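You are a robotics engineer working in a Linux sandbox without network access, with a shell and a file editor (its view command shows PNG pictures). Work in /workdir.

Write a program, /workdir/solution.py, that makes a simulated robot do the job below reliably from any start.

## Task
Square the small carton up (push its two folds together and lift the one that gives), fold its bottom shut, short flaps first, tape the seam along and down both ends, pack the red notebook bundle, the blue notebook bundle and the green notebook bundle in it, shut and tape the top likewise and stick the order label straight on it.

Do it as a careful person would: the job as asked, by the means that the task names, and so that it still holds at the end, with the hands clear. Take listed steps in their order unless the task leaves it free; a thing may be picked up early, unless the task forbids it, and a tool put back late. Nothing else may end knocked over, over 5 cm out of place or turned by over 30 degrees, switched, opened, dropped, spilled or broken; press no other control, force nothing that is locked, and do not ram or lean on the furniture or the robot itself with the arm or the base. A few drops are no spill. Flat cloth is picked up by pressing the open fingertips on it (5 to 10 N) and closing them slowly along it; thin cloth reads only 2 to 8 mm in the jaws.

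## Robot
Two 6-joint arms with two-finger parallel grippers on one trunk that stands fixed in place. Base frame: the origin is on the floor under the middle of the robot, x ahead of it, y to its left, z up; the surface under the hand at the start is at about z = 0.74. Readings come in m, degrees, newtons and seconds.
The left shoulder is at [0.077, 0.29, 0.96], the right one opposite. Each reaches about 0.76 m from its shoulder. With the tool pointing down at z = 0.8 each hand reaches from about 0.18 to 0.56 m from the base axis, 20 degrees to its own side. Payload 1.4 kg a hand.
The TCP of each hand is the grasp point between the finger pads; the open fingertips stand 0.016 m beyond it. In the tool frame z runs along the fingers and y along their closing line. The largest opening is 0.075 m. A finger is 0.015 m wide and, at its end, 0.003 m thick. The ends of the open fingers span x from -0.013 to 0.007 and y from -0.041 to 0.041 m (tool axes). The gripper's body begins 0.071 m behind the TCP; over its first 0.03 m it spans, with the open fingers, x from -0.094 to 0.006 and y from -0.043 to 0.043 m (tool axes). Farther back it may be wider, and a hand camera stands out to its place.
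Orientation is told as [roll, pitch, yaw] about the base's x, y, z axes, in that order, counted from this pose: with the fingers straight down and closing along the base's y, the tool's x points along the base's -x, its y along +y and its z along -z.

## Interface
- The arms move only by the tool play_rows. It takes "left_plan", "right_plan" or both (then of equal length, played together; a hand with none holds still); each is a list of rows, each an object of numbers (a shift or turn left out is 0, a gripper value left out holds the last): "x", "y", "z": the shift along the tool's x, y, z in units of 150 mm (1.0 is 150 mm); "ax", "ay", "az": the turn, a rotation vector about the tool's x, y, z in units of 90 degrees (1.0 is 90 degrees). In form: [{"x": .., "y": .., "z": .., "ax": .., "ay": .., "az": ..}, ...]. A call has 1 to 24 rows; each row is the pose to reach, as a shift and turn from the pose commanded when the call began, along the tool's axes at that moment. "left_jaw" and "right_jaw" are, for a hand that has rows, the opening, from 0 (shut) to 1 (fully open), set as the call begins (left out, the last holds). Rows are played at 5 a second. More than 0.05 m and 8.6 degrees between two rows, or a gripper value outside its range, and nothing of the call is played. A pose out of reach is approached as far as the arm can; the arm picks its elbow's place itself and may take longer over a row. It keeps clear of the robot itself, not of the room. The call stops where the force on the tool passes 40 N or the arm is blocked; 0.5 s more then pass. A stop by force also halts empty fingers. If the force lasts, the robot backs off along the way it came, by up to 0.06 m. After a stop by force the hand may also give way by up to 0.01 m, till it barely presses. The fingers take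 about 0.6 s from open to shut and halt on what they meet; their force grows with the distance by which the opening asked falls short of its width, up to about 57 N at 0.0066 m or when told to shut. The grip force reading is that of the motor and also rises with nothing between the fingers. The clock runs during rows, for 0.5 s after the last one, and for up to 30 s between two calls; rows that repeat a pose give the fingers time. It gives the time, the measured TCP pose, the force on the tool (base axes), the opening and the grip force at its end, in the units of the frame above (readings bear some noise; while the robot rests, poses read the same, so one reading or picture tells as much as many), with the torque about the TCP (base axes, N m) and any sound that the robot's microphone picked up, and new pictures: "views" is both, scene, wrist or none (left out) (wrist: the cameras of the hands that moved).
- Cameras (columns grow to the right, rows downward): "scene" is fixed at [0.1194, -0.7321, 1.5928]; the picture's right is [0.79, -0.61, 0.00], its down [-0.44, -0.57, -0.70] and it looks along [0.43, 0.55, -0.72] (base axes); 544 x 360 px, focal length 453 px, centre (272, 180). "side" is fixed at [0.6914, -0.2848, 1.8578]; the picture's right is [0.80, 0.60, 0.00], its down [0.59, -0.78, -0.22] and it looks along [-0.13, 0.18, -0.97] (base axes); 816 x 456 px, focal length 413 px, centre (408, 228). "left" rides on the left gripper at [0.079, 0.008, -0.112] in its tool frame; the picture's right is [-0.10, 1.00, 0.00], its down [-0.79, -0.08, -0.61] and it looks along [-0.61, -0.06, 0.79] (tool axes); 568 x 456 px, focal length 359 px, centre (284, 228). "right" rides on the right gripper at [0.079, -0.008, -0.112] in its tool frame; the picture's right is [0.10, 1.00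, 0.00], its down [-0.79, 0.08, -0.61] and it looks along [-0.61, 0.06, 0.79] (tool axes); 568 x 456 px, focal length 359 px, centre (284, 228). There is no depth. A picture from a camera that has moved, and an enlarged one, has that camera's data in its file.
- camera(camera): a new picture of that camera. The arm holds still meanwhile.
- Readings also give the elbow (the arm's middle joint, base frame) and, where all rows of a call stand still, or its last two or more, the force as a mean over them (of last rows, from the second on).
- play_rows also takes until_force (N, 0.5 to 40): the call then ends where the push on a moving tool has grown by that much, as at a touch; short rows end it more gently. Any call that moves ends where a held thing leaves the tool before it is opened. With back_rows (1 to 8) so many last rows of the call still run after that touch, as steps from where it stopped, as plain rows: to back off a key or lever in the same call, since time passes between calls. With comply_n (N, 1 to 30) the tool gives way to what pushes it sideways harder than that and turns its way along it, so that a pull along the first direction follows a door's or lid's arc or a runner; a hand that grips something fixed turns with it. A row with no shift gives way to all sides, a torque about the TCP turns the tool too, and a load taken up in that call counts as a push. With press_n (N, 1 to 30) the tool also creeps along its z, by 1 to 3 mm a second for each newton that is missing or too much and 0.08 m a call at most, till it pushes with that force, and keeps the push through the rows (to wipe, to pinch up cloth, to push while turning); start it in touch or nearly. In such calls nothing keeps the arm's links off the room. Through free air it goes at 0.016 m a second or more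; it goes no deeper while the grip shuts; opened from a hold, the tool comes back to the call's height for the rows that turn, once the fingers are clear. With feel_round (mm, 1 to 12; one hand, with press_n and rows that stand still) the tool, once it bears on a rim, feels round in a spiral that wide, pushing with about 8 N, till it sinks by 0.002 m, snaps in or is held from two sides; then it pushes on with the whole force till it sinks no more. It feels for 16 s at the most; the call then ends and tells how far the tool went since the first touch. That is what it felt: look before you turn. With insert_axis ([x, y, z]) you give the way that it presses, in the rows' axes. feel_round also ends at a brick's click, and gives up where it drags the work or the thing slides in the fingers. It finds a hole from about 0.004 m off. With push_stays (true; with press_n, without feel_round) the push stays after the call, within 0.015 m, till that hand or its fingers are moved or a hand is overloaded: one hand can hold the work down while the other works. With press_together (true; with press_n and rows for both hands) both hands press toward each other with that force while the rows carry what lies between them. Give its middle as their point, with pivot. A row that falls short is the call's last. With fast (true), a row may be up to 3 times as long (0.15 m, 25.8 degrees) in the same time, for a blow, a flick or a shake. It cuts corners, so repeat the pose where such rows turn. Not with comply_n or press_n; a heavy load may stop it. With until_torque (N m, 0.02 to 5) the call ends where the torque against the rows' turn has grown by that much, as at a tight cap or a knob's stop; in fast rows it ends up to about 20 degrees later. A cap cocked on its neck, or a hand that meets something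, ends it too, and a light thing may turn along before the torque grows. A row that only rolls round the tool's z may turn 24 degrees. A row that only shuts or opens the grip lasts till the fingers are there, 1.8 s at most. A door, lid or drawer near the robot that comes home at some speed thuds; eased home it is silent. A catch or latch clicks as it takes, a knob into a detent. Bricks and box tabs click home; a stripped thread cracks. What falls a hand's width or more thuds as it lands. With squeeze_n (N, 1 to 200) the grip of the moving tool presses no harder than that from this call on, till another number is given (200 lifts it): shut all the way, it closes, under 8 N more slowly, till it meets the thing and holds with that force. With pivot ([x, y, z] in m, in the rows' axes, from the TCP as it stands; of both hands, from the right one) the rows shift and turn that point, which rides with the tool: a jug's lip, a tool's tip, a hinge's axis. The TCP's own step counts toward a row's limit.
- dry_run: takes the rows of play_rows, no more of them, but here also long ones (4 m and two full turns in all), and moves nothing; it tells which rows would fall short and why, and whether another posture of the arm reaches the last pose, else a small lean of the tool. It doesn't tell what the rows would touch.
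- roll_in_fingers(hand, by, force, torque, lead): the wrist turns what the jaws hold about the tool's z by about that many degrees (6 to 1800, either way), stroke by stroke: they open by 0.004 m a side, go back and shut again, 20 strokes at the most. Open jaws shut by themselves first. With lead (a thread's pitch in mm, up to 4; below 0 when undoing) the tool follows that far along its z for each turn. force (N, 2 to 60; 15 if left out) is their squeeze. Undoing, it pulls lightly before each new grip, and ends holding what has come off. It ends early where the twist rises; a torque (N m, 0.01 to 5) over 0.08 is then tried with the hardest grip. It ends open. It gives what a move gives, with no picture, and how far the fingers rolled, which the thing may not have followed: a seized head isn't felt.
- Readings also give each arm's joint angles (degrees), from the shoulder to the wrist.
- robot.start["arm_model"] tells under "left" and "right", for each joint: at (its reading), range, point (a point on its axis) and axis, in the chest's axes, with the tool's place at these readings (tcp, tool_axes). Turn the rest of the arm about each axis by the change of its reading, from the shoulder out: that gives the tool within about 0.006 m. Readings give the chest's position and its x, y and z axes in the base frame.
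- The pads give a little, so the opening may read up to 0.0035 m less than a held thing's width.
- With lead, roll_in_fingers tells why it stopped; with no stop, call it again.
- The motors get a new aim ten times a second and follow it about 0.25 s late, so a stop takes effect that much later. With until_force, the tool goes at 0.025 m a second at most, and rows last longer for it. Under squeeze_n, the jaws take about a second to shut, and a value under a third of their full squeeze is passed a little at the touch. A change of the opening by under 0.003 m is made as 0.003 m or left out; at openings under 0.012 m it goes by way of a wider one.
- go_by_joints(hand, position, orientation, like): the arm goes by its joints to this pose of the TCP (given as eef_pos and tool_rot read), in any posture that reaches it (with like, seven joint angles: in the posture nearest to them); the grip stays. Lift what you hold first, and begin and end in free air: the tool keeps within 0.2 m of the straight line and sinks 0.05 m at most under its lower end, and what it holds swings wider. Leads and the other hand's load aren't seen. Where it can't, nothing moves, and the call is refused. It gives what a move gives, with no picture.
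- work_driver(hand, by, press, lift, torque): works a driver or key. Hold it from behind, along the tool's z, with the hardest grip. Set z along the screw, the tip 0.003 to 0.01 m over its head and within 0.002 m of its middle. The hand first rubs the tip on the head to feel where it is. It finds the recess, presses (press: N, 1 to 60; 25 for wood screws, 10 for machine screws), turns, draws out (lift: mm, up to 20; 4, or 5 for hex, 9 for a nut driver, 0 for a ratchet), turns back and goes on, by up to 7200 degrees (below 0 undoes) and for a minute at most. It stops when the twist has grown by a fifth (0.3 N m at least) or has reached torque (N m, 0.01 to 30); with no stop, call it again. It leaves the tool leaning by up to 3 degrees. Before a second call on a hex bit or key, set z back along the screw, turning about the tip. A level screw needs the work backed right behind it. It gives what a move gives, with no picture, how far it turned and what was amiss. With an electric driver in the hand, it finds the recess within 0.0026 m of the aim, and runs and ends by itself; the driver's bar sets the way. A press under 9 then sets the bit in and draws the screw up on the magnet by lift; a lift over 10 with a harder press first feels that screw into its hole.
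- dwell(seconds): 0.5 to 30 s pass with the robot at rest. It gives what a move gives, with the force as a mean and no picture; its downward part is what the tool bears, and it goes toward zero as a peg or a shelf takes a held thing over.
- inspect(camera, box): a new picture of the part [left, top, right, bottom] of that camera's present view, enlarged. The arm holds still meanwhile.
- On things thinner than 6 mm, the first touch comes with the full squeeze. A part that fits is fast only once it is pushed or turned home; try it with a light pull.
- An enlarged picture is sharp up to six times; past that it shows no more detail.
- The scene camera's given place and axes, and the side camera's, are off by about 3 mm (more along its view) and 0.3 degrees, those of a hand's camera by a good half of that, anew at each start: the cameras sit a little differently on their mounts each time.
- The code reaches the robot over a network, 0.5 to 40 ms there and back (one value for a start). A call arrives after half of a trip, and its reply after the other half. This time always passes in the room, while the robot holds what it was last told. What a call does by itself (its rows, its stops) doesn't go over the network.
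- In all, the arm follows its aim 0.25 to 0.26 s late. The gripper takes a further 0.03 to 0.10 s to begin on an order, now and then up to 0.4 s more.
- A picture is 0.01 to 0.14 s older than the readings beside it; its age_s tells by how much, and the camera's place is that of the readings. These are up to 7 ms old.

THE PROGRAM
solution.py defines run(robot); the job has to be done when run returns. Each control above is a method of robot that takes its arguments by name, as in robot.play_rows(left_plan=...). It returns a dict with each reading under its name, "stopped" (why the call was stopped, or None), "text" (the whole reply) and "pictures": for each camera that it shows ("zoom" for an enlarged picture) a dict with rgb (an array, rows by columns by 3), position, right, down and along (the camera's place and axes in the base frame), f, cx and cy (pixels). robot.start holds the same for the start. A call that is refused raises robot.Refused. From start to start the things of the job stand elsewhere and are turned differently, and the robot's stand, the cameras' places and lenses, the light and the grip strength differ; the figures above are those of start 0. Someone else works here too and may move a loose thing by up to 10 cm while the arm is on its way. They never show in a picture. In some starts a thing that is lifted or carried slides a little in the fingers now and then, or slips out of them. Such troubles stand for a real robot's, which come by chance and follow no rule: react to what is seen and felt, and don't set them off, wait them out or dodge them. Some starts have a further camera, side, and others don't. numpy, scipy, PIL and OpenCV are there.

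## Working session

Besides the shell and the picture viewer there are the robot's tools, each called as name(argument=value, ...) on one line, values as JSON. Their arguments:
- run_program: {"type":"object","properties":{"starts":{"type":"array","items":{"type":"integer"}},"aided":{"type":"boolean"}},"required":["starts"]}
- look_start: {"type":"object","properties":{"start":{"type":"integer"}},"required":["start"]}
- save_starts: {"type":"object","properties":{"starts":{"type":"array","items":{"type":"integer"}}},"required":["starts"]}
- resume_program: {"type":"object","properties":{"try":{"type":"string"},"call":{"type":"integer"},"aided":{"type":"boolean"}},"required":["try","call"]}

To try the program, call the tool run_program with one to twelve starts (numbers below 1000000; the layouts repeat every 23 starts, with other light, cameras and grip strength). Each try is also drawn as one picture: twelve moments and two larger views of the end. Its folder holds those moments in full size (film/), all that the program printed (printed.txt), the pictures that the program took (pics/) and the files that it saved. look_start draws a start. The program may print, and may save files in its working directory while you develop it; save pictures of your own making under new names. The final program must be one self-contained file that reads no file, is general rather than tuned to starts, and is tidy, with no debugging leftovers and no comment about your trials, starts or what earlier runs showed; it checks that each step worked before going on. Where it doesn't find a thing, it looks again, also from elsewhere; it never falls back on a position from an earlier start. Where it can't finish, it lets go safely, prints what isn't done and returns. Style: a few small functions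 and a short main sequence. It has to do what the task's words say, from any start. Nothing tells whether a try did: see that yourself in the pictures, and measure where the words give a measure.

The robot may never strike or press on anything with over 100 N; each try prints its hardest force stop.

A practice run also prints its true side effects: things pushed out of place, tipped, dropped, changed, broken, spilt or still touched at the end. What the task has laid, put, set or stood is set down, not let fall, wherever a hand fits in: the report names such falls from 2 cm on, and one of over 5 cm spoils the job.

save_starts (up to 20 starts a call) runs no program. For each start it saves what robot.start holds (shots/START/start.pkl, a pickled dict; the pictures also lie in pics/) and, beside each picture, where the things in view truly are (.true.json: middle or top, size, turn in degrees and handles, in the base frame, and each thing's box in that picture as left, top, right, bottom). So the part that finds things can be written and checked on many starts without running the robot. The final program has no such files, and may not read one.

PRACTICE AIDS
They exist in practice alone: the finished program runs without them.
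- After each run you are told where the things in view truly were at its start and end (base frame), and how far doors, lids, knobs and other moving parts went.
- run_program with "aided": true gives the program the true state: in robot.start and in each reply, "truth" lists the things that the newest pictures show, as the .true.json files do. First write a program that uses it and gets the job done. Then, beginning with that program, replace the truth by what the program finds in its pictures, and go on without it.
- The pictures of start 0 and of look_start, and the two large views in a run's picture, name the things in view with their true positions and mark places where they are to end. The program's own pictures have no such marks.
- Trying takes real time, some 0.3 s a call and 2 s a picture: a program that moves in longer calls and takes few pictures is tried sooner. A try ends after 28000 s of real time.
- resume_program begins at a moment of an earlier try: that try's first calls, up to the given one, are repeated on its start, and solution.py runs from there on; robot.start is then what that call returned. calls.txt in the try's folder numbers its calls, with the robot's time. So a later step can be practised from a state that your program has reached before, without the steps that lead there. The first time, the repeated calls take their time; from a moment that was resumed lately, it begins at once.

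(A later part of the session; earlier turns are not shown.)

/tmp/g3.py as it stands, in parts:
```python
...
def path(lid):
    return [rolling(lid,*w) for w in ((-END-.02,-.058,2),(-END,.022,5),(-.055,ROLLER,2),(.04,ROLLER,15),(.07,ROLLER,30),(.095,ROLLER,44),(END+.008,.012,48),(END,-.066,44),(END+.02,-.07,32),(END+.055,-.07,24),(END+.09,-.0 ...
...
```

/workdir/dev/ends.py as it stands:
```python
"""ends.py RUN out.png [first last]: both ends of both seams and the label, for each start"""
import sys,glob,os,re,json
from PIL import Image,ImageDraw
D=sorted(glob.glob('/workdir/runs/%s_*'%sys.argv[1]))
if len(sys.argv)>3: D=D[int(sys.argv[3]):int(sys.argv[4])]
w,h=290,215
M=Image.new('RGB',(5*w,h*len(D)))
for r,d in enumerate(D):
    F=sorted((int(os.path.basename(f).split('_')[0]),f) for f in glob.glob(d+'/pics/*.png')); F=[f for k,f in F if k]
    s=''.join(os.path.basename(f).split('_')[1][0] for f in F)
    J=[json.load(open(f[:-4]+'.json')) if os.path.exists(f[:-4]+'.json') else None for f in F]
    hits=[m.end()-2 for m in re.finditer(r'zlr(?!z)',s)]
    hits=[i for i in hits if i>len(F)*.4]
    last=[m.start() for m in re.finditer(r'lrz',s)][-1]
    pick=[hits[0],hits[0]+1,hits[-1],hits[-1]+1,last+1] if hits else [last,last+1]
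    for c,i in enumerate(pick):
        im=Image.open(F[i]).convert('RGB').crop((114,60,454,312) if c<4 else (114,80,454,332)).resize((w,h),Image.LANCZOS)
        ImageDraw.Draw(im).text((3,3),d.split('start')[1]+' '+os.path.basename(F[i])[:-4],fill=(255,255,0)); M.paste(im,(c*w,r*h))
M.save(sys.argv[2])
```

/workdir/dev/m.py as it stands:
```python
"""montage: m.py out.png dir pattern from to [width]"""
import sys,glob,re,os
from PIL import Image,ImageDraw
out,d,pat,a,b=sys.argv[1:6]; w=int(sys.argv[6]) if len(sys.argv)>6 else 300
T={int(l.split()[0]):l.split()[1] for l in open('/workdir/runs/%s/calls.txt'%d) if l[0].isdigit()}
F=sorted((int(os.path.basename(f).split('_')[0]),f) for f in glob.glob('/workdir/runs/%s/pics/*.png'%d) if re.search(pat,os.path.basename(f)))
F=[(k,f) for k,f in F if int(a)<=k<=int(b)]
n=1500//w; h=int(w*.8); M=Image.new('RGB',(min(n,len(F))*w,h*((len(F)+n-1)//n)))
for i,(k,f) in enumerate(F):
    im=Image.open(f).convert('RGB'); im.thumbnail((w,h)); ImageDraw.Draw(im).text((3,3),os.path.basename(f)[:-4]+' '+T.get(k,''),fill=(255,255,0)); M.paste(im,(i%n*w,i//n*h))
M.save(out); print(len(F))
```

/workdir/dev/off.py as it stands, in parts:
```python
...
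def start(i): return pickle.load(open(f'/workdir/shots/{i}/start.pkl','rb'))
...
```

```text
truly, parts that move: small carton left bottom flap turns from 90 (shut) to 0 (open) degrees: 0 at the start, 0 to 113.6 on the way, 89.7 at the end; small carton front bottom flap turns from 90 (shut) to 0 (open) degrees: 0 at the start, -0.4 to 90.3 on the way, 90 at the end; small carton left wall turns from 90 (shut) to 0 (open) degrees: 2 at the start, 2 to 135 on the way, 88.4 at the end; small carton left top flap turns from 90 (shut) to 0 (open) degrees: 0 at the start, -1.5 to 95.8 on the way, 89.9 at the end; small carton back bottom flap turns from 90 (shut) to 0 (open) degrees: 0 at the start, -1 to 90.3 on the way, 90 at the end; small carton front top flap turns from 90 (shut) to 0 (open) degrees: 0 at the start, -0.5 to 90.3 on the way, 90.2 at the end; small carton back wall turns from 90 (shut) to 0 (open) degrees: 178 at the start, 45 to 178 on the way, 91.6 at the end; small carton right bottom flap turns from 90 (shut) to 0 (open) degrees: -0 at the start, -0 to 116.5 on the way, 89.7 at the end
The carton is packed, taped and labelled.

start 318: the program ran to its end; ended at 1269 s after 813 calls; force stops 0; side effects: none; picture: runs/101_start318/film.png
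truly, at the start (base frame, m): small carton middle [0.502, -0.051, 0.742], turned -90.0 degrees; notebook bundle middle [0.347, 0.089, 0.786], turned -71.0 degrees; small carton inside top [0.452, -0.051, 0.823], turned -90.0 degrees; notebook bundle middle [0.343, 0.173, 0.786], turned -87.0 degrees; notebook bundle middle [0.404, 0.319, 0.786], turned -28.0 degrees; order label middle [0.575, 0.16, 0.815], turned -84.0 degrees; small carton left bottom flap middle [0.409, -0.021, 0.748], turned to 0.0 degrees (shut 90.0, open 0.0); small carton front bottom flap middle [0.406, -0.051, 0.742], turned to 0.0 degrees (shut 90.0, open 0.0); small carton back bottom flap middle [0.407, -0.211, 0.751], turned to 0.0 degrees (shut 90.0, open 0.0); small carton left wall middle [0.502, -0.021, 0.748], turned to 2.0 degrees (shut 90.0, open 0.0); small carton back wall middle [0.503, -0.211, 0.751], turned to 178.0 degrees (shut 90.0, open 0.0); label feeder middle [0.601, 0.163, 0.777], turned -84.0 degrees; small carton right wall middle [0.503, -0.241, 0.745], turned to 2.0 degrees (shut 90.0, open 0.0); small carton left top flap middle [0.594, -0.02, 0.748], turned to 0.0 degrees (shut 90.0, open 0.0); small carton front top flap middle [0.598, -0.05, 0.742], turned to 0.0 degrees (shut 90.0, open 0.0); small carton back top flap middle [0.599, -0.21, 0.751], turned to 0.0 degrees (shut 90.0, open 0.0)
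truly, at the end (base frame, m): small carton middle [0.493, -0.224, 0.797], turned -78.0 degrees; notebook bundle middle [0.42, -0.294, 0.793], turned -78.0 degrees; small carton inside top [0.413, -0.24, 0.748], turned -78.0 degrees; notebook bundle middle [0.405, -0.242, 0.79], turned -76.0 degrees; notebook bundle middle [0.394, -0.189, 0.793], turned -79.0 degrees; order label middle [0.435, -0.236, 0.855], turned -169.0 degrees; small carton right top flap middle [0.427, -0.313, 0.849], turned to 89.9 degrees (shut 90.0, open 0.0); small carton back top flap middle [0.373, -0.253, 0.853], turned to 90.2 degrees (shut 90.0, open 0.0); small carton right wall middle [0.436, -0.352, 0.797], turned to 88.3 degrees (shut 90.0, open 0.0); small carton back wall middle [0.333, -0.262, 0.797], turned to 91.7 degrees (shut 90.0, open 0.0); red tape gun middle [0.452, -0.452, 0.769], turned 22.0 degrees; small carton front top flap middle [0.453, -0.232, 0.853], turned to 90.2 degrees (shut 90.0, open 0.0); small carton left top flap middle [0.4, -0.173, 0.849], turned to 89.9 degrees (shut 90.0, open 0.0); small carton back bottom flap middle [0.373, -0.253, 0.742], turned to 90.0 degrees (shut 90.0, open 0.0); label feeder middle [0.601, 0.163, 0.777], turned -84.0 degrees; small carton front bottom flap middle [0.453, -0.232, 0.742], turned to 90.0 degrees (shut 90.0, open 0.0)
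truly, parts that move: small carton left bottom flap turns from 90 (shut) to 0 (open) degrees: 0 at the start, -0.7 to 115.7 on the way, 89.7 at the end; small carton front bottom flap turns from 90 (shut) to 0 (open) degrees: 0 at the start, 0 to 90.3 on the way, 90 at the end; small carton back bottom flap turns from 90 (shut) to 0 (open) degrees: 0 at the start, 0 to 90.3 on the way, 90 at the end; small carton left wall turns from 90 (shut) to 0 (open) degrees: 2 at the start, 2 to 135 on the way, 88.3 at the end; small carton back wall turns from 90 (shut) to 0 (open) degrees: 178 at the start, 45 to 178 on the way, 91.7 at the end; small carton right wall turns from 90 (shut) to 0 (open) degrees: 2 at the start, 2 to 135 on the way, 88.3 at the end; small carton left top flap turns from 90 (shut) to 0 (open) degrees: 0 at the start, -0.1 to 95.5 on the way, 89.9 at the end; small carton front top flap turns from 90 (shut) to 0 (open) degrees: 0 at the start, -0.2 to 90.3 on the way, 90.2 at the end
The carton is packed, taped and labelled.

start 319: the program ran to its end; ended at 1068 s after 677 calls; force stops 0; side effects: none; picture: runs/101_start319/film.png
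truly, at the start (base frame, m): small carton middle [0.485, -0.095, 0.742], turned -90.0 degrees; notebook bundle middle [0.404, 0.153, 0.786], turned 47.0 degrees; small carton inside top [0.435, -0.095, 0.823], turned -90.0 degrees; notebook bundle middle [0.385, 0.306, 0.786], turned -21.0 degrees; notebook bundle middle [0.503, 0.339, 0.786], turned 178.0 degrees; order label middle [0.64, 0.15, 0.815], turned -90.0 degrees; small carton left bottom flap middle [0.393, -0.065, 0.748], turned to 0.0 degrees (shut 90.0, open 0.0); small carton front bottom flap middle [0.389, -0.095, 0.742], turned to 0.0 degrees (shut 90.0, open 0.0); small carton back bottom flap middle [0.389, -0.255, 0.751], turned to 0.0 degrees (shut 90.0, open 0.0); small carton left wall middle [0.485, -0.065, 0.748], turned to 2.0 degrees (shut 90.0, open 0.0); small carton back wall middle [0.485, -0.255, 0.751], turned to 178.0 degrees (shut 90.0, open 0.0); small carton left top flap middle [0.577, -0.065, 0.748], turned to 0.0 degrees (shut 90.0, open 0.0); small carton front top flap middle [0.581, -0.095, 0.742], turned to 0.0 degrees (shut 90.0, open 0.0); small carton back top flap middle [0.581, -0.255, 0.751], turned to 0.0 degrees (shut 90.0, open 0.0); label feeder middle [0.666, 0.15, 0.777], turned -90.0 degrees
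truly, at the end (base frame, m): small carton middle [0.491, -0.225, 0.797], turned -78.0 degrees; notebook bundle middle [0.418, -0.295, 0.793], turned 100.0 degrees; small carton inside top [0.411, -0.242, 0.748], turned -78.0 degrees; notebook bundle middle [0.406, -0.241, 0.79], turned -77.0 degrees; notebook bundle middle [0.397, -0.188, 0.793], turned 100.0 degrees; order label middle [0.438, -0.236, 0.855], turned -170.0 degrees; small carton right top flap middle [0.425, -0.314, 0.849], turned to 89.9 degrees (shut 90.0, open 0.0); small carton back top flap middle [0.372, -0.255, 0.853], turned to 90.2 degrees (shut 90.0, open 0.0); small carton right wall middle [0.435, -0.353, 0.797], turned to 88.4 degrees (shut 90.0, open 0.0); small carton back wall middle [0.332, -0.263, 0.797], turned to 91.6 degrees (shut 90.0, open 0.0); small carton front top flap middle [0.451, -0.233, 0.853], turned to 90.2 degrees (shut 90.0, open 0.0); small carton left top flap middle [0.397, -0.174, 0.849], turned to 89.9 degrees (shut 90.0, open 0.0); red tape gun middle [0.513, -0.508, 0.769], turned 10.0 degrees; small carton back bottom flap middle [0.372, -0.255, 0.742], turned to 90.0 degrees (shut 90.0, open 0.0); small carton front bottom flap middle [0.451, -0.233, 0.742], turned to 90.0 degrees (shut 90.0, open 0.0); small carton left wall middle [0.388, -0.135, 0.797], turned to 88.4 degrees (shut 90.0, open 0.0)
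truly, parts that move: small carton left bottom flap turns from 90 (shut) to 0 (open) degrees: 0 at the start, -0.6 to 117.6 on the way, 89.7 at the end; small carton front bottom flap turns from 90 (shut) to 0 (open) degrees: 0 at the start, 0 to 90.3 on the way, 90 at the end; small carton back bottom flap turns from 90 (shut) to 0 (open) degrees: 0 at the start, 0 to 90.3 on the way, 90 at the end; small carton left wall turns from 90 (shut) to 0 (open) degrees: 2 at the start, 2 to 135 on the way, 88.4 at the end; small carton back wall turns from 90 (shut) to 0 (open) degrees: 178 at the start, 45 to 178 on the way, 91.6 at the end; small carton left top flap turns from 90 (shut) to 0 (open) degrees: 0 at the start, -1 to 95.6 on the way, 89.9 at the end; small carton front top flap turns from 90 (shut) to 0 (open) degrees: 0 at the start, -1.2 to 90.3 on the way, 90.2 at the end; small carton back top flap turns from 90 (shut) to 0 (open) degrees: 0 at the start, -5 to 90.3 on the way, 90.2 at the end
The carton is packed, taped and labelled.

start 320: the program ran to its end; ended at 1096 s after 708 calls; force stops 0; side effects: none; picture: runs/101_start320/film.png
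truly, at the start (base frame, m): notebook bundle middle [0.342, 0.143, 0.786], turned -71.0 degrees; small carton inside top [0.445, -0.027, 0.823], turned -108.0 degrees; notebook bundle middle [0.341, 0.307, 0.786], turned 167.0 degrees; notebook bundle middle [0.492, 0.345, 0.786], turned -21.0 degrees; order label middle [0.628, 0.191, 0.815], turned -98.0 degrees; small carton back bottom flap middle [0.352, -0.165, 0.751], turned to 0.0 degrees (shut 90.0, open 0.0); small carton front bottom flap middle [0.4, -0.013, 0.742], turned to 0.0 degrees (shut 90.0, open 0.0); small carton left bottom flap middle [0.413, 0.015, 0.748], turned to 0.0 degrees (shut 90.0, open 0.0); small carton back wall middle [0.444, -0.195, 0.751], turned to 178.0 degrees (shut 90.0, open 0.0); small carton right wall middle [0.434, -0.223, 0.745], turned to 2.0 degrees (shut 90.0, open 0.0); small carton left wall middle [0.501, -0.013, 0.748], turned to 2.0 degrees (shut 90.0, open 0.0); small carton back top flap middle [0.535, -0.224, 0.751], turned to 0.0 degrees (shut 90.0, open 0.0); small carton front top flap middle [0.584, -0.071, 0.742], turned to 0.0 degrees (shut 90.0, open 0.0); small carton left top flap middle [0.589, -0.041, 0.748], turned to 0.0 degrees (shut 90.0, open 0.0); label feeder middle [0.654, 0.187, 0.777], turned -98.0 degrees
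truly, at the end (base frame, m): small carton middle [0.492, -0.224, 0.797], turned -79.0 degrees; notebook bundle middle [0.419, -0.291, 0.793], turned -81.0 degrees; notebook bundle middle [0.409, -0.237, 0.79], turned 100.0 degrees; notebook bundle middle [0.395, -0.185, 0.793], turned -80.0 degrees; order label middle [0.443, -0.239, 0.855], turned -170.0 degrees; small carton right top flap middle [0.425, -0.312, 0.849], turned to 89.9 degrees (shut 90.0, open 0.0); small carton back top flap middle [0.373, -0.252, 0.853], turned to 90.2 degrees (shut 90.0, open 0.0); small carton right wall middle [0.434, -0.352, 0.797], turned to 88.4 degrees (shut 90.0, open 0.0); small carton back wall middle [0.333, -0.26, 0.797], turned to 91.6 degrees (shut 90.0, open 0.0); small carton front top flap middle [0.452, -0.232, 0.853], turned to 90.2 degrees (shut 90.0, open 0.0); red tape gun middle [0.453, -0.508, 0.769], turned -9.0 degrees; small carton left top flap middle [0.4, -0.172, 0.849], turned to 89.9 degrees (shut 90.0, open 0.0); small carton back bottom flap middle [0.373, -0.252, 0.742], turned to 90.0 degrees (shut 90.0, open 0.0); small carton front bottom flap middle [0.452, -0.232, 0.742], turned to 90.0 degrees (shut 90.0, open 0.0); small carton left wall middle [0.391, -0.132, 0.797], turned to 88.4 degrees (shut 90.0, open 0.0); small carton left bottom flap middle [0.4, -0.172, 0.745], turned to 89.7 degrees (shut 90.0, open 0.0)
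truly, parts that move: small carton back bottom flap turns from 90 (shut) to 0 (open) degrees: 0 at the start, 0 to 90.3 on the way, 90 at the end; small carton front bottom flap turns from 90 (shut) to 0 (open) degrees: 0 at the start, 0 to 90.3 on the way, 90 at the end; small carton left bottom flap turns from 90 (shut) to 0 (open) degrees: 0 at the start, 0 to 114.6 on the way, 89.7 at the end; small carton back wall turns from 90 (shut) to 0 (open) degrees: 178 at the start, 45 to 178 on the way, 91.6 at the end; small carton right wall turns from 90 (shut) to 0 (open) degrees: 2 at the start, 2 to 135 on the way, 88.4 at the end; small carton left wall turns from 90 (shut) to 0 (open) degrees: 2 at the start, 2 to 135 on the way, 88.4 at the end; small carton back top flap turns from 90 (shut) to 0 (open) degrees: 0 at the start, -4.9 to 90.3 on the way, 90.2 at the end; small carton front top flap turns from 90 (shut) to 0 (open) degrees: 0 at the start, -0.4 to 90.3 on the way, 90.2 at the end
The carton is packed, taped and labelled.

start 321: the program ran to its end; ended at 1197 s after 784 calls; force stops 0; side effects: none; picture: runs/101_start321/film.png
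truly, at the start (base frame, m): small carton middle [0.449, -0.283, 0.742], turned -102.0 degrees; notebook bundle middle [0.368, -0.086, 0.786], turned 112.0 degrees; small carton inside top [0.401, -0.272, 0.823], turned -102.0 degrees; notebook bundle middle [0.42, 0.001, 0.786], turned -94.0 degrees; notebook bundle middle [0.41, 0.108, 0.786], turned 49.0 degrees; order label middle [0.634, 0.042, 0.815], turned -101.0 degrees; small carton left bottom flap middle [0.365, -0.234, 0.748], turned to 0.0 degrees (shut 90.0, open 0.0); small carton front bottom flap middle [0.355, -0.262, 0.742], turned to 0.0 degrees (shut 90.0, open 0.0); small carton back bottom flap middle [0.321, -0.418, 0.751], turned to 0.0 degrees (shut 90.0, open 0.0); small carton left wall middle [0.456, -0.253, 0.748], turned to 2.0 degrees (shut 90.0, open 0.0); small carton right bottom flap middle [0.318, -0.449, 0.745], turned to -0.0 degrees (shut 90.0, open 0.0); small carton back wall middle [0.415, -0.439, 0.751], turned to 178.0 degrees (shut 90.0, open 0.0); small carton right wall middle [0.408, -0.469, 0.745], turned to 2.0 degrees (shut 90.0, open 0.0); small carton left top flap middle [0.546, -0.273, 0.748], turned to 0.0 degrees (shut 90.0, open 0.0); small carton front top flap middle [0.543, -0.304, 0.742], turned to 0.0 degrees (shut 90.0, open 0.0); small carton back top flap middle [0.509, -0.46, 0.751], turned to 0.0 degrees (shut 90.0, open 0.0)
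truly, at the end (base frame, m): small carton middle [0.494, -0.224, 0.797], turned -77.0 degrees; notebook bundle middle [0.426, -0.299, 0.793], turned 103.0 degrees; notebook bundle middle [0.407, -0.247, 0.79], turned -76.0 degrees; notebook bundle middle [0.395, -0.194, 0.793], turned 102.0 degrees; order label middle [0.438, -0.244, 0.855], turned -169.0 degrees; small carton right top flap middle [0.43, -0.314, 0.849], turned to 89.9 degrees (shut 90.0, open 0.0); small carton back top flap middle [0.375, -0.256, 0.853], turned to 90.2 degrees (shut 90.0, open 0.0); small carton right wall middle [0.44, -0.353, 0.797], turned to 88.4 degrees (shut 90.0, open 0.0); small carton back wall middle [0.335, -0.265, 0.797], turned to 91.6 degrees (shut 90.0, open 0.0); small carton front top flap middle [0.454, -0.233, 0.853], turned to 90.2 degrees (shut 90.0, open 0.0); parts bin middle [0.27, 0.54, 1.093], turned 0.0 degrees; small carton left top flap middle [0.399, -0.175, 0.849], turned to 89.9 degrees (shut 90.0, open 0.0); small carton back bottom flap middle [0.375, -0.256, 0.742], turned to 90.0 degrees (shut 90.0, open 0.0); small carton front bottom flap middle [0.454, -0.233, 0.742], turned to 90.0 degrees (shut 90.0, open 0.0); small carton left wall middle [0.389, -0.136, 0.797], turned to 88.4 degrees (shut 90.0, open 0.0); small carton left bottom flap middle [0.399, -0.175, 0.745], turned to 89.7 degrees (shut 90.0, open 0.0)
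truly, parts that move: small carton left bottom flap turns from 90 (shut) to 0 (open) degrees: 0 at the start, 0 to 118.7 on the way, 89.7 at the end; small carton front bottom flap turns from 90 (shut) to 0 (open) degrees: 0 at the start, 0 to 90.3 on the way, 90 at the end; small carton back bottom flap turns from 90 (shut) to 0 (open) degrees: 0 at the start, 0 to 90.3 on the way, 90 at the end; small carton left wall turns from 90 (shut) to 0 (open) degrees: 2 at the start, 2 to 135 on the way, 88.4 at the end; small carton right bottom flap turns from 90 (shut) to 0 (open) degrees: -0 at the start, -0 to 114.7 on the way, 89.7 at the end; small carton back wall turns from 90 (shut) to 0 (open) degrees: 178 at the start, 45 to 178 on the way, 91.6 at the end; small carton right wall turns from 90 (shut) to 0 (open) degrees: 2 at the start, 2 to 135 on the way, 88.4 at the end; small carton left top flap turns from 90 (shut) to 0 (open) degrees: 0 at the start, 0 to 95.5 on the way, 89.9 at the end
The carton is packed, taped and labelled.

start 322: the program ran to its end; ended at 1077 s after 705 calls; force stops 0; side effects: none; picture: runs/101_start322/film.png
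truly, at the start (base frame, m): small carton middle [0.442, -0.168, 0.742], turned -74.0 degrees; notebook bundle middle [0.429, 0.022, 0.786], turned -90.0 degrees; small carton inside top [0.394, -0.181, 0.823], turned -74.0 degrees; notebook bundle middle [0.371, 0.231, 0.786], turned 138.0 degrees; notebook bundle middle [0.54, 0.28, 0.786], turned -16.0 degrees; order label middle [0.613, 0.068, 0.815], turned -113.0 degrees; small carton left bottom flap middle [0.345, -0.164, 0.748], turned to 0.0 degrees (shut 90.0, open 0.0); small carton front bottom flap middle [0.349, -0.194, 0.742], turned to 0.0 degrees (shut 90.0, open 0.0); small carton left wall middle [0.434, -0.139, 0.748], turned to 2.0 degrees (shut 90.0, open 0.0); small carton left top flap middle [0.523, -0.114, 0.748], turned to 0.0 degrees (shut 90.0, open 0.0); small carton back bottom flap middle [0.393, -0.348, 0.751], turned to 0.0 degrees (shut 90.0, open 0.0); small carton front top flap middle [0.535, -0.142, 0.742], turned to 0.0 degrees (shut 90.0, open 0.0); label feeder middle [0.636, 0.057, 0.777], turned -113.0 degrees; small carton back wall middle [0.485, -0.322, 0.751], turned to 178.0 degrees (shut 90.0, open 0.0)
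truly, at the end (base frame, m): small carton middle [0.492, -0.223, 0.797], turned -78.0 degrees; notebook bundle middle [0.423, -0.293, 0.793], turned -79.0 degrees; small carton inside top [0.412, -0.239, 0.748], turned -78.0 degrees; notebook bundle middle [0.409, -0.241, 0.79], turned 103.0 degrees; notebook bundle middle [0.396, -0.193, 0.793], turned -79.0 degrees; order label middle [0.44, -0.234, 0.855], turned -169.0 degrees; small carton right top flap middle [0.426, -0.312, 0.849], turned to 89.9 degrees (shut 90.0, open 0.0); small carton back top flap middle [0.373, -0.253, 0.853], turned to 90.2 degrees (shut 90.0, open 0.0); small carton right wall middle [0.435, -0.351, 0.797], turned to 88.0 degrees (shut 90.0, open 0.0); small carton back wall middle [0.333, -0.261, 0.797], turned to 92.0 degrees (shut 90.0, open 0.0); small carton front top flap middle [0.452, -0.231, 0.853], turned to 90.2 degrees (shut 90.0, open 0.0); red tape gun middle [0.501, -0.5, 0.769], turned 24.0 degrees; small carton left top flap middle [0.399, -0.172, 0.849], turned to 89.9 degrees (shut 90.0, open 0.0); small carton back bottom flap middle [0.373, -0.253, 0.742], turned to 90.0 degrees (shut 90.0, open 0.0); small carton front bottom flap middle [0.452, -0.231, 0.742], turned to 90.0 degrees (shut 90.0, open 0.0); small carton left wall middle [0.39, -0.132, 0.797], turned to 88.0 degrees (shut 90.0, open 0.0)
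truly, parts that move: small carton left bottom flap turns from 90 (shut) to 0 (open) degrees: 0 at the start, 0 to 117.9 on the way, 89.7 at the end; small carton front bottom flap turns from 90 (shut) to 0 (open) degrees: 0 at the start, 0 to 90.3 on the way, 90 at the end; small carton left wall turns from 90 (shut) to 0 (open) degrees: 2 at the start, 2 to 135 on the way, 88 at the end; small carton left top flap turns from 90 (shut) to 0 (open) degrees: 0 at the start, 0 to 95.5 on the way, 89.9 at the end; small carton back bottom flap turns from 90 (shut) to 0 (open) degrees: 0 at the start, 0 to 90.3 on the way, 90 at the end; small carton front top flap turns from 90 (shut) to 0 (open) degrees: 0 at the start, -1.1 to 90.3 on the way, 90.2 at the end; small carton back wall turns from 90 (shut) to 0 (open) degrees: 178 at the start, 45 to 178 on the way, 92 at the end; small carton back top flap turns from 90 (shut) to 0 (open) degrees: 0 at the start, -4.4 to 90.3 on the way, 90.2 at the end
The carton is packed, taped and labelled.
```

```bash
cd /workdir && head -5 runs/101_start316/calls.txt | cut -c1-250; for d in runs/10[01]_*; do grep -i -E "stop|thud|left the tool|reach|refus" $d/calls.txt | cut -c1-200 | sed "s/^/${d##*start} /" | head -8; done; python3 dev/ends.py 101 /tmp/a.png 0 11; python3 -c "
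from PIL import Image
a=Image.open('/tmp/a.png'); a.resize((a.width*2//3,a.height*2//3),Image.LANCZOS).save('/tmp/a.png')"
```

```text
1 2.0 s play_rows
2 2.8 s go_by_joints
3 4.3 s play_rows
4 5.1 s go_by_joints
5 5.1 s camera
```

View /tmp/a.png

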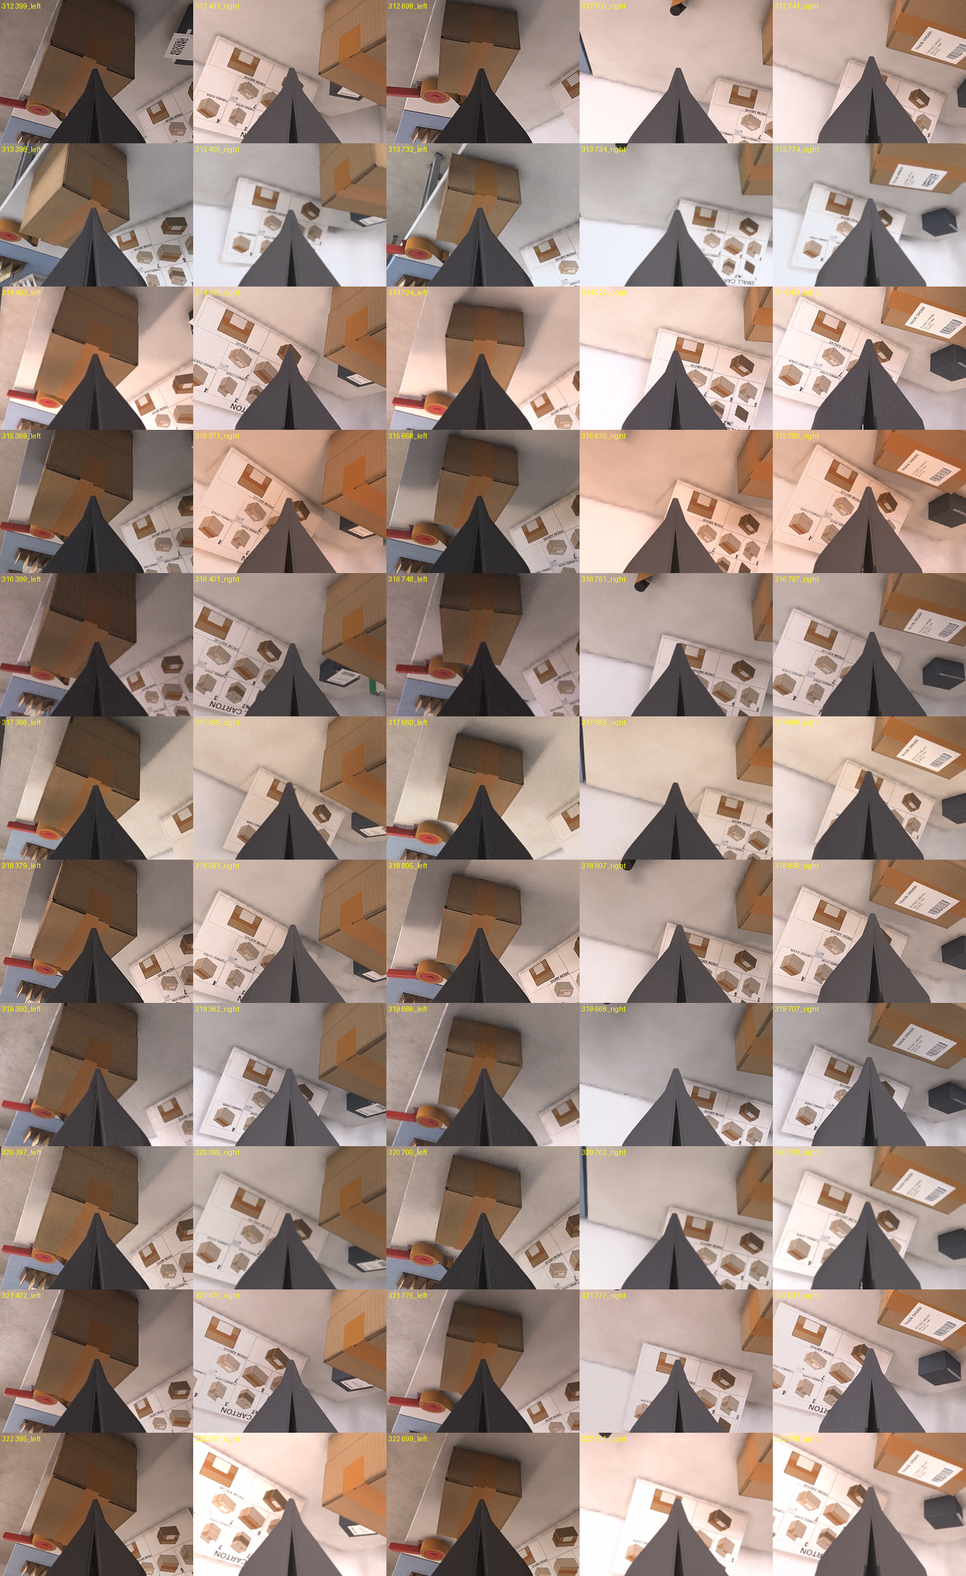

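```bash
cd /workdir && cat > dev/sig.py <<'E'
"""sig.py RUNS: per start, the stretches between two carton looks: seconds and single pictures taken"""
import sys,glob,os,re
for d in sorted(glob.glob('/workdir/runs/%s_*'%sys.argv[1])):
    F=sorted((int(os.path.basename(f).split('_')[0]),os.path.basename(f).split('_')[1][0]) for f in glob.glob(d+'/pics/*.png')); F=[f for f in F if f[0]]
    T=[float(l.split()[1]) for l in open(d+'/calls.txt') if l[0].isdigit() and l.split()[3] in('camera','inspect')]
    s=''.join(c for k,c in F); out=[]; a=0
    for m in re.finditer('lrz+',s):
        mid=s[a:m.start()]; mid=re.sub(r'(.)\1{2,}',lambda x:x[1]+str(len(x[0])),mid)
        out.append('%d%s'%(T[m.start()]-(T[a-1] if a else 0),':'+mid if mid else '')); a=m.end()
    print(d[-3:],' '.join(out),s[a:])
E
python3 dev/sig.py '10[01]'; cat src/5_stage.py
```

```text
300 154:r10zzl14rl4r3 22 4:r 41 29 26 53 23 109:rlrlr 27 16 28:lr 28 24 101:l9 55 23 109:rlrlr 28 85:lrl3 rrr
301 152:r10zzl14rl4r3 20 4:r 40 25 23 54 26 111:rlrlr 22 31:lr 27 26 107:l9 55 26 111:rlrlr 28 87:lrl3 rrr
302 118:r10zzl14r4ll 20 30:r3 41 30 25 54 24 113:rlrlr 23 27:lr 29 30 106:l9 56 27 114:rlrlr 28 88:lrl3 rrr
303 183:r10zzl14rllr5zr3zzrr 21 4:r 40 28 25 54 22 109:rlrlr 27 28:lr 25 24 96:l9 58 24 76:rlr4zrr 26 30:lr 110:rlrlr 27 84:lrl3 rrr
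304 209:r10zzl14rl4r5zr3zrr 21 4:r 40 22 29 28 54 26 109:rlrlr 24 29:lr 28 25 92:l9 56 24 109:rlrlr 27 85:lrl3 rrr
305 171:r10zzl15rl6r3 20 4:r 40 23 27 24 53 24 114:rlrlr 26 28:lr 27 25 98:l9 55 25 108:rlrlr 28 85:lrl3 rrr
306 128:r10zzl15rrllr3 21 4:r 42 28 25 53 23 109:rlrlr 24 28:lr 27 27 103:l9 55 27 110:rlrlr 28 88:lrl3 rrr
307 129:r10zzl14rrllr3 21 4:r 41 28 25 55 23 112:rlrlr 25 29:lr 26 25 98:l9 58 25 109:rlrlr 27 84:lrl3 rrr
308 160:r10zzl14rrl6 22 26:r3 40 27 24 57 23 108:rlrlr 27 30:lr 26 24 105:l9 58 25 108:rlrlr 29 17 19 84:lrl3 rrr
309 127:r10zzl14rrllr3 19 4:r 40 28 26 55 23 113:rlrlr 25 29:lr 27 26 102:l9 54 27 109:rlrlr 27 86:lrl3 rrr
310 125:r10zzl14rllr3 20 4:r 40 25 24 55 21 112:rlrlr 25 26:lr 27 24 97:l9 53 22 107:rlrlr 26 83:lrl3 rrr
311 132:r10zzl14rrl4 23 30:r3 40 26 25 53 23 110:rlrlr 27 30:lr 24 28 107:l9 55 23 110:rlrlr 24 83:lrl3 rrr
312 149:r10zzl14rrl6 23 29:r3 40 26 24 52 23 110:rlrlr 25 28:lr 28 24 98:l9 56 25 107:rlrlr 27 85:lrl3 rrr
313 134:r10zzl14rrllr3 24 4:r 41 32 26 58 22 113:rlrlr 24 21 31:lr 27 26 104:l9 58 27 137:rlrlr3 25 87:lrl3 rrr
314 130:r10zzl14r4l4 20 25:r3 41 27 27 55 22 110:rlrlr 27 18 28:lr 27 25 93:l9 54 25 113:rlrlr 28 20 18 83:lrl3 rrr
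315 111:r10zzl14r3ll 21 27:r3 40 27 25 56 21 109:rlrlr 27 28:lr 27 25 98:l9 55 23 109:rlrlr 27 81:lrl3 rrr
316 131:r10zzl14rrl4 23 27:r3 41 28 24 53 23 113:rlrlr 27 18 30:lr 27 26 132:l14 54 23 111:rlrlr 30 19 20 93:lrl3 rrr
317 127:r10zzl14rrllr3 19 4:r 41 27 24 55 24 112:rlrlr 27 26:lr 28 24 98:l9 54 25 108:rlrlr 28 83:lrl3 rrr
318 140:r10zzl14r3llr3 22 4:r 41 29 26 56 23 113:rlrlr 27 29:lr 28 24 107:l9 56 28 76:rlr4zrr 50:rlr4z 50:rlr4z 109:rlrlr 28 87:lrl3 rrr
319 130:r10zzl14rllr3 22 4:r 42 26 24 54 23 113:rlrlr 25 30:lr 28 28 104:l9 58 27 109:rlrlr 26 88:lrl3 rrr
320 130:r10zzl14r3llr3 20 22 20 4:r 42 29 26 55 22 107:rlrlr 25 28:lr 28 25 101:l9 58 27 107:rlrlr 28 85:lrl3 rrr
321 157:r10zzl16rrl6 21 82:r5zr3zrr 41 19 28 23 54 22 109:rlrlr 27 18 29:lr 28 27 103:l9 54 27 108:rlrlr 27 85:lrl3 rrr
322 132:r10zzl14r3llr3 21 4:r 40 23 29 26 54 22 110:rlrlr 27 30:lr 28 25 103:l9 55 24 110:rlrlr 28 84:lrl3 rrr


# ---------------------------------------------------------------- picking and placing

WORK_ROOM = 0.125


def clearance(job, points, ignore=None):
    """How far points keep from the robot's stand and from the things beside the carton."""
    things = [(Pose(ZERO), ROBOT_STAND), (job.label, FEEDER), (job.gun, GUN_HANDLE), (job.gun, GUN_ROLL)]
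    things += [(place, BUNDLE) for colour, place in job.bundles.items() if colour != ignore]
    return min(outside(place.local(points), corners).min() for place, corners in things)


def awkwardness(job, name, aim):
    """How far an aim is out of reach or too near to things, in millimetres or degrees."""
    arm = job.hands[name]
    points = np.vstack([outline(part) for part in arm_parts(arm, arm.posture(aim), 0)[:-2]])
    return int(arm.strain(aim) + 500 * max(0, 0.04 - clearance(job, points)))


def pick(job, name, aim, opening, widths, still_there, squeeze=200):
    """Comes down on a thing, if it is still there, and grips it; widths: the least and the most that it can measure."""
    hands = job.hands
    hands.swing(name, aim.shifted(0.12 * Z), **{name + "_jaw": opening})
    hands.go(**{name: aim.shifted(0.05 * Z)})
    hands.settle(name)
    if still_there(job.eyes.take(name)):
        hands.go(**{name: aim})
        hands.settle(name)
        if hands[name].now.p[2] - aim.p[2] < 0.012 and widths[0] < hands.grip(name, 0, squeeze_n=squeeze) < widths[1]:
            return
    log('missed', hands[name].width)
    raise Slipped(f"the {name} hand missed")


def let_go(job, name, opening=WIDE):
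    """Opens a hand and lifts it clear."""
    arm = job.hands[name]
    arm.carry()
    job.hands.grip(name, opening, squeeze_n=200)
    job.hands.go(**{name: arm.aim.pushing(ZERO).shifted(np.clip(TABLE + 0.3 - arm.aim.p[2], 0, 0.12) * Z)})


def set_down(job, name, aim, opening=WIDE):
    """Lowers what a hand holds till it stands, and lets go of it."""
    hands = job.hands
    hands.go(**{name: aim.shifted(0.012 * Z)})
    hands.settle(name)
    hands[name].carry()
    hands.go(**{name: aim.shifted(-0.002 * Z)}, step=0.005, wait=1)
    let_go(job, name, opening)


def despite_slips(job, colour, action):
    """Takes a bundle and does an action with it; begins anew where it is missed or slips out of the fingers."""
    near = job.bundles[colour].p
    for _ in range(6):
        with suppress(Slipped):
            take_bundle(job, colour, near)
            return action(job, colour)
        log('slipped')
        near = job.hands.left.now.p
        let_go(job, "left", 0.07)
    raise Failed(f"the {colour} bundle could not be held")


def bundle_grip(bundle, lean=10):
    return bundle @ Pose(np.array([-0.012, 0, -0.010]), pointing(0, -lean)) @ Pose(FINGERTIP)


def take_bundle(job, colour, near):
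    """Grips a bundle across its top, the way round that suits the arm."""
    def still_there(view):
        place, sureness = fit_bundle(view, colour)
        return sureness > 0.4 and norm(place.p - bundle.p) < 0.012

    arm, bundle = job.hands.left, find_bundle(job, colour, near)
    aim = min((bundle_grip(bundle @ Pose(ZERO, rot(Z, turn))) for turn in (0, 180)),
              key=lambda aim: arm.strain(aim) + 0.02 * abs(arm.posture(aim)[5]))
    pick(job, "left", aim, 0.07, (0.0375, 0.0495), still_there)
    arm.carry(3.5, 0.035 * Z)


def free_place(job, colour):
    """A place for a bundle that is well on the table, out of the way and easy to reach."""
    def crowding(place):
        points, reach = place.at(outline(BUNDLE)), norm((place.p - job.hands.left.points[0])[:2])
        on_top = min(place.p[0] - job.near_edge, job.left_edge - place.p[1])
        margins = (3 * (on_top - 0.035), 0.44 - points[:, 1].max(), points[:, 1].min() - WORK_ROOM + 0.02,
                   0.5 - reach, reach - 0.24, clearance(job, points, colour) - 0.015)
        return np.exp(-100 * np.array(margins)).sum()

    places = block(np.arange(0.3, 0.56, 0.015), np.arange(0.13, 0.4, 0.015), (0, -20, -45, -85))
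    return min((on_table(*place, BUNDLE_HEIGHT) for place in places), key=crowding)


def move_bundle(job, colour):
    place = free_place(job, colour)
    job.hands.go(left=[job.hands.left.aim.shifted(0.12 * Z), bundle_grip(place).shifted(0.12 * Z)])
    set_down(job, "left", bundle_grip(place), 0.07)
    job.bundles[colour] = place


def make_room(job):
    """Stands the bundles clear of where the carton is made up."""
    for colour in sorted(job.bundles, key=lambda colour: -job.bundles[colour].p[1]):
        if job.bundles[colour].at(BUNDLE)[:, 1].min() < WORK_ROOM:
            despite_slips(job, colour, move_bundle)


# ---------------------------------------------------------------- handling the tape gun

def gun_grip(back=0.195, lean=20, turn=0, depth=0.017):
    """The fingertips' aim on the gun's handle, that far back from its roller."""
    return Pose(np.array([-back, 0.0435, 0]), pointing(0, -lean) @ rot(Z, turn)) @ Pose(depth * Z)


def tail_grips(gun):
    """Aims across the rear half of the handle, whichever side of the gun is up."""
    tail = max((gun @ Pose(GUN_TAIL, rot(X, turn)) for turn in (0, 90, 180, 270)), key=lambda tail: tail.R[2, 2])
    return [tail @ Pose(ZERO, rot(X, roll) @ pointing(0, -lean) @ rot(Z, turn)) @ Pose(0.014 * Z)
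            for roll, lean, turn in product((0, 15, -15), (0, 20, -20, 35, -30), (0, 180))]


def hindrance(job, aim):
    """How far the right hand at an aim is out of reach or into the table, the gun or the carton, in millimetres."""
    points = aim.at(np.vstack([outline(part) for part in hand_parts(0)[2:]]) - FINGERTIP)
    things = [(job.gun, GUN_ROLL), (job.gun, GUN_HANDLE)] + ([(job.lid, UNDER_LID)] if job.carton else [])
    room = min(points[:, 2].min() - TABLE, *(outside(place.local(points), corners).min() for place, corners in things))
    return int(job.hands.right.strain(aim) + 1000 * max(0, 0.012 - room))


def gun_stand(job):
    """Where the gun is out of the way and can be gripped the way round that taping needs."""
    handle = np.array([max(0.28, job.near_edge - 0.04), -0.69, 0])
    yaw = heading(handle - job.hands.right.points[0]) + 78
    return on_table(*handle[:2], yaw, GUN_HEIGHT) @ Pose(-GUN_HANDLE.mean(0))


@contextmanager
def minding_gun(job):
    """Where the gun is missed or slips out of the fingers, notes where to look for it and takes the hand away."""
    try:
        yield
    except Slipped:
        log('slipped')
        job.gun = Pose(job.hands.right.reading.p - GUN_MIDDLE)
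        let_go(job, "right")


def take_gun(job, aim, squeeze=200):
    def still_there(view):
        log('handle', overlap([view], [view.shows(GUN)], [draw_gun(view, job.gun)]))
        return overlap([view], [view.shows(GUN)], [draw_gun(view, job.gun)]) > 0.3

    pick(job, "right", aim, WIDE, (0.015, 0.038), still_there, squeeze)
    job.hands.right.carry(4.0, FINGERTIP + aim.local(job.gun.at(GUN_MIDDLE)))


def carry_gun(job, grip, goal):
    take_gun(job, job.gun @ grip)
    job.hands.go(right=[(gun @ grip).shifted(0.035 * Z) for gun in (job.gun, goal)])
    set_down(job, "right", goal @ grip)
    job.gun = goal


def right_gun(job, aim):
    """Lifts the gun loosely by the end of its handle till it hangs, and lays it down on its plate."""
    hands, arm = job.hands, job.hands.right
    goal = work_place(job, 0.39, -0.55, 54).shifted(GUN_HEIGHT * Z) @ Pose(-GUN_MIDDLE)
    _, across, through = aim.R[:, 1] @ job.gun.R
    outward = unit((aim.p - arm.points[0]) * (X + Y))

    def held(ahead, height, lean, roll):
        return goal @ Pose(GUN_TAIL + [ahead, 0, height], rot(X, -roll) @ pointing(0, -lean) @ rot(Z, 180 * (across < through)))

    take_gun(job, aim, squeeze=10)
    arm.carry(4.0, tip=Pose(ZERO))
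    hanging = Pose(np.r_[(arm.points[0] + 0.42 * outward)[:2], TABLE + 0.32], axes(0.3 * outward - Z, np.cross(Z, aim.R[:, 1])))
    hands.go(right=[arm.aim.shifted(0.2 * Z), hanging], step=0.015)
    hands.swing("right", held(0.14, 0.29, -15, 18))
    hands.go(right=held(0.14, 0.27, 35, 12))
    hands.go(right=[held(0.07, 0.19, 35, 3), held(0, 0.004, 10, 50 * through ** 2)], step=0.012)
    let_go(job, "right")
    job.gun = goal


def drag_gun(job):
    """With the fingertips on its roll, pulls the gun toward the free part of the table; from its edge, it tips over."""
    hands = job.hands
    top = np.r_[job.gun.at(GUN_HUB)[:2], job.gun.at(GUN_ROLL)[:, 2].max() + 0.005]
    way, axle = work_place(job, 0.35, -0.5).p - top, job.gun.R[:, 2]
    way = unit((axle * (axle @ way) if abs(axle[2]) < 0.5 else way) * (X + Y))
    aim = min((Pose(top, pointing(0, -lean, heading(top - hands.right.points[0])) @ rot(Z, turn))
               for lean in (20, 35, 50, 65) for turn in (0, 80, -80)), key=partial(hindrance, job))
    log('drag', hindrance(job, aim))
    hands.swing("right", aim.shifted(0.08 * Z + 0.03 * way), right_jaw=0.01)
    hands.go(right=aim.shifted(0.02 * Z))
    hands.settle("right")
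    hands.go(right=[aim, aim.pushing(-5 * Z), aim.shifted(0.12 * way).pushing(3 * way - 5 * Z), aim.shifted(0.12 * way + 0.1 * Z)], step=0.012)
    job.gun = job.gun.shifted(0.12 * way)


def move_gun(job, goal):
    """Takes the gun to the goal, from wherever it lies or has fallen."""
    grips = [gun_grip(*way) for way in ((0.203, 24), (0.2, 35), (0.22, 38), (0.25, 38), (0.19, 20, 180))]
    for _ in range(8):
        gun = find_gun(job, job.gun.at(GUN_MIDDLE))
        if norm(gun.at(GUN_HANDLE) - goal.at(GUN_HANDLE)).max() < 0.025:
            return
        grip = min(grips, key=lambda grip: max(8, hindrance(job, gun @ grip), job.hands.right.strain(goal @ grip)))
        by_tail = min(tail_grips(gun), key=partial(hindrance, job))
        log('hindrance', hindrance(job, gun @ grip), hindrance(job, by_tail))
        with minding_gun(job):
            if gun.R[2, 2] > 0.98 and abs(wrap(gun.yaw - goal.yaw)) < 65 and hindrance(job, gun @ grip) < 20:
                carry_gun(job, grip, goal)
            elif hindrance(job, by_tail) < 8:
                right_gun(job, by_tail)
            else:
                drag_gun(job)
    raise Failed("the tape gun could not be put in its place")
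```

```bash
cd /workdir && ls runs/101_start318/pics | grep png | awk -F_ '$1>565 && $1<740' | tr '\n' ' '; python3 dev/m.py /tmp/a.png 101_start318 'right|zoom' 578 725 250; ls runs/101_start316/pics | grep png | awk -F_ '$1>455 && $1<600' | tr '\n' ' '; python3 dev/m.py /tmp/b.png 101_start316 'left' 462 585 250
```

```text
566_zoom.png 580_left.png 583_right.png 584_zoom.png 585_zoom.png 587_right.png 593_left.png 597_right.png 606_right.png 608_right.png 610_right.png 611_zoom.png 619_right.png 631_right.png 634_left.png 636_right.png 637_zoom.png 638_zoom.png 640_right.png 646_left.png 651_right.png 661_right.png 663_right.png 665_right.png 666_zoom.png 669_left.png 671_right.png 672_zoom.png 673_zoom.png 675_right.png 682_left.png 688_right.png 698_right.png 700_right.png 702_right.png 703_zoom.png 706_left.png 708_right.png 709_zoom.png 710_zoom.png 712_right.png 719_left.png 724_right.png 732_left.png 34
463_left.png 465_right.png 466_zoom.png 467_zoom.png 470_left.png 475_left.png 481_left.png 483_left.png 485_left.png 487_left.png 493_left.png 514_left.png 516_left.png 522_left.png 543_left.png 545_left.png 551_left.png 573_left.png 575_left.png 578_right.png 579_zoom.png 580_zoom.png 16
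```

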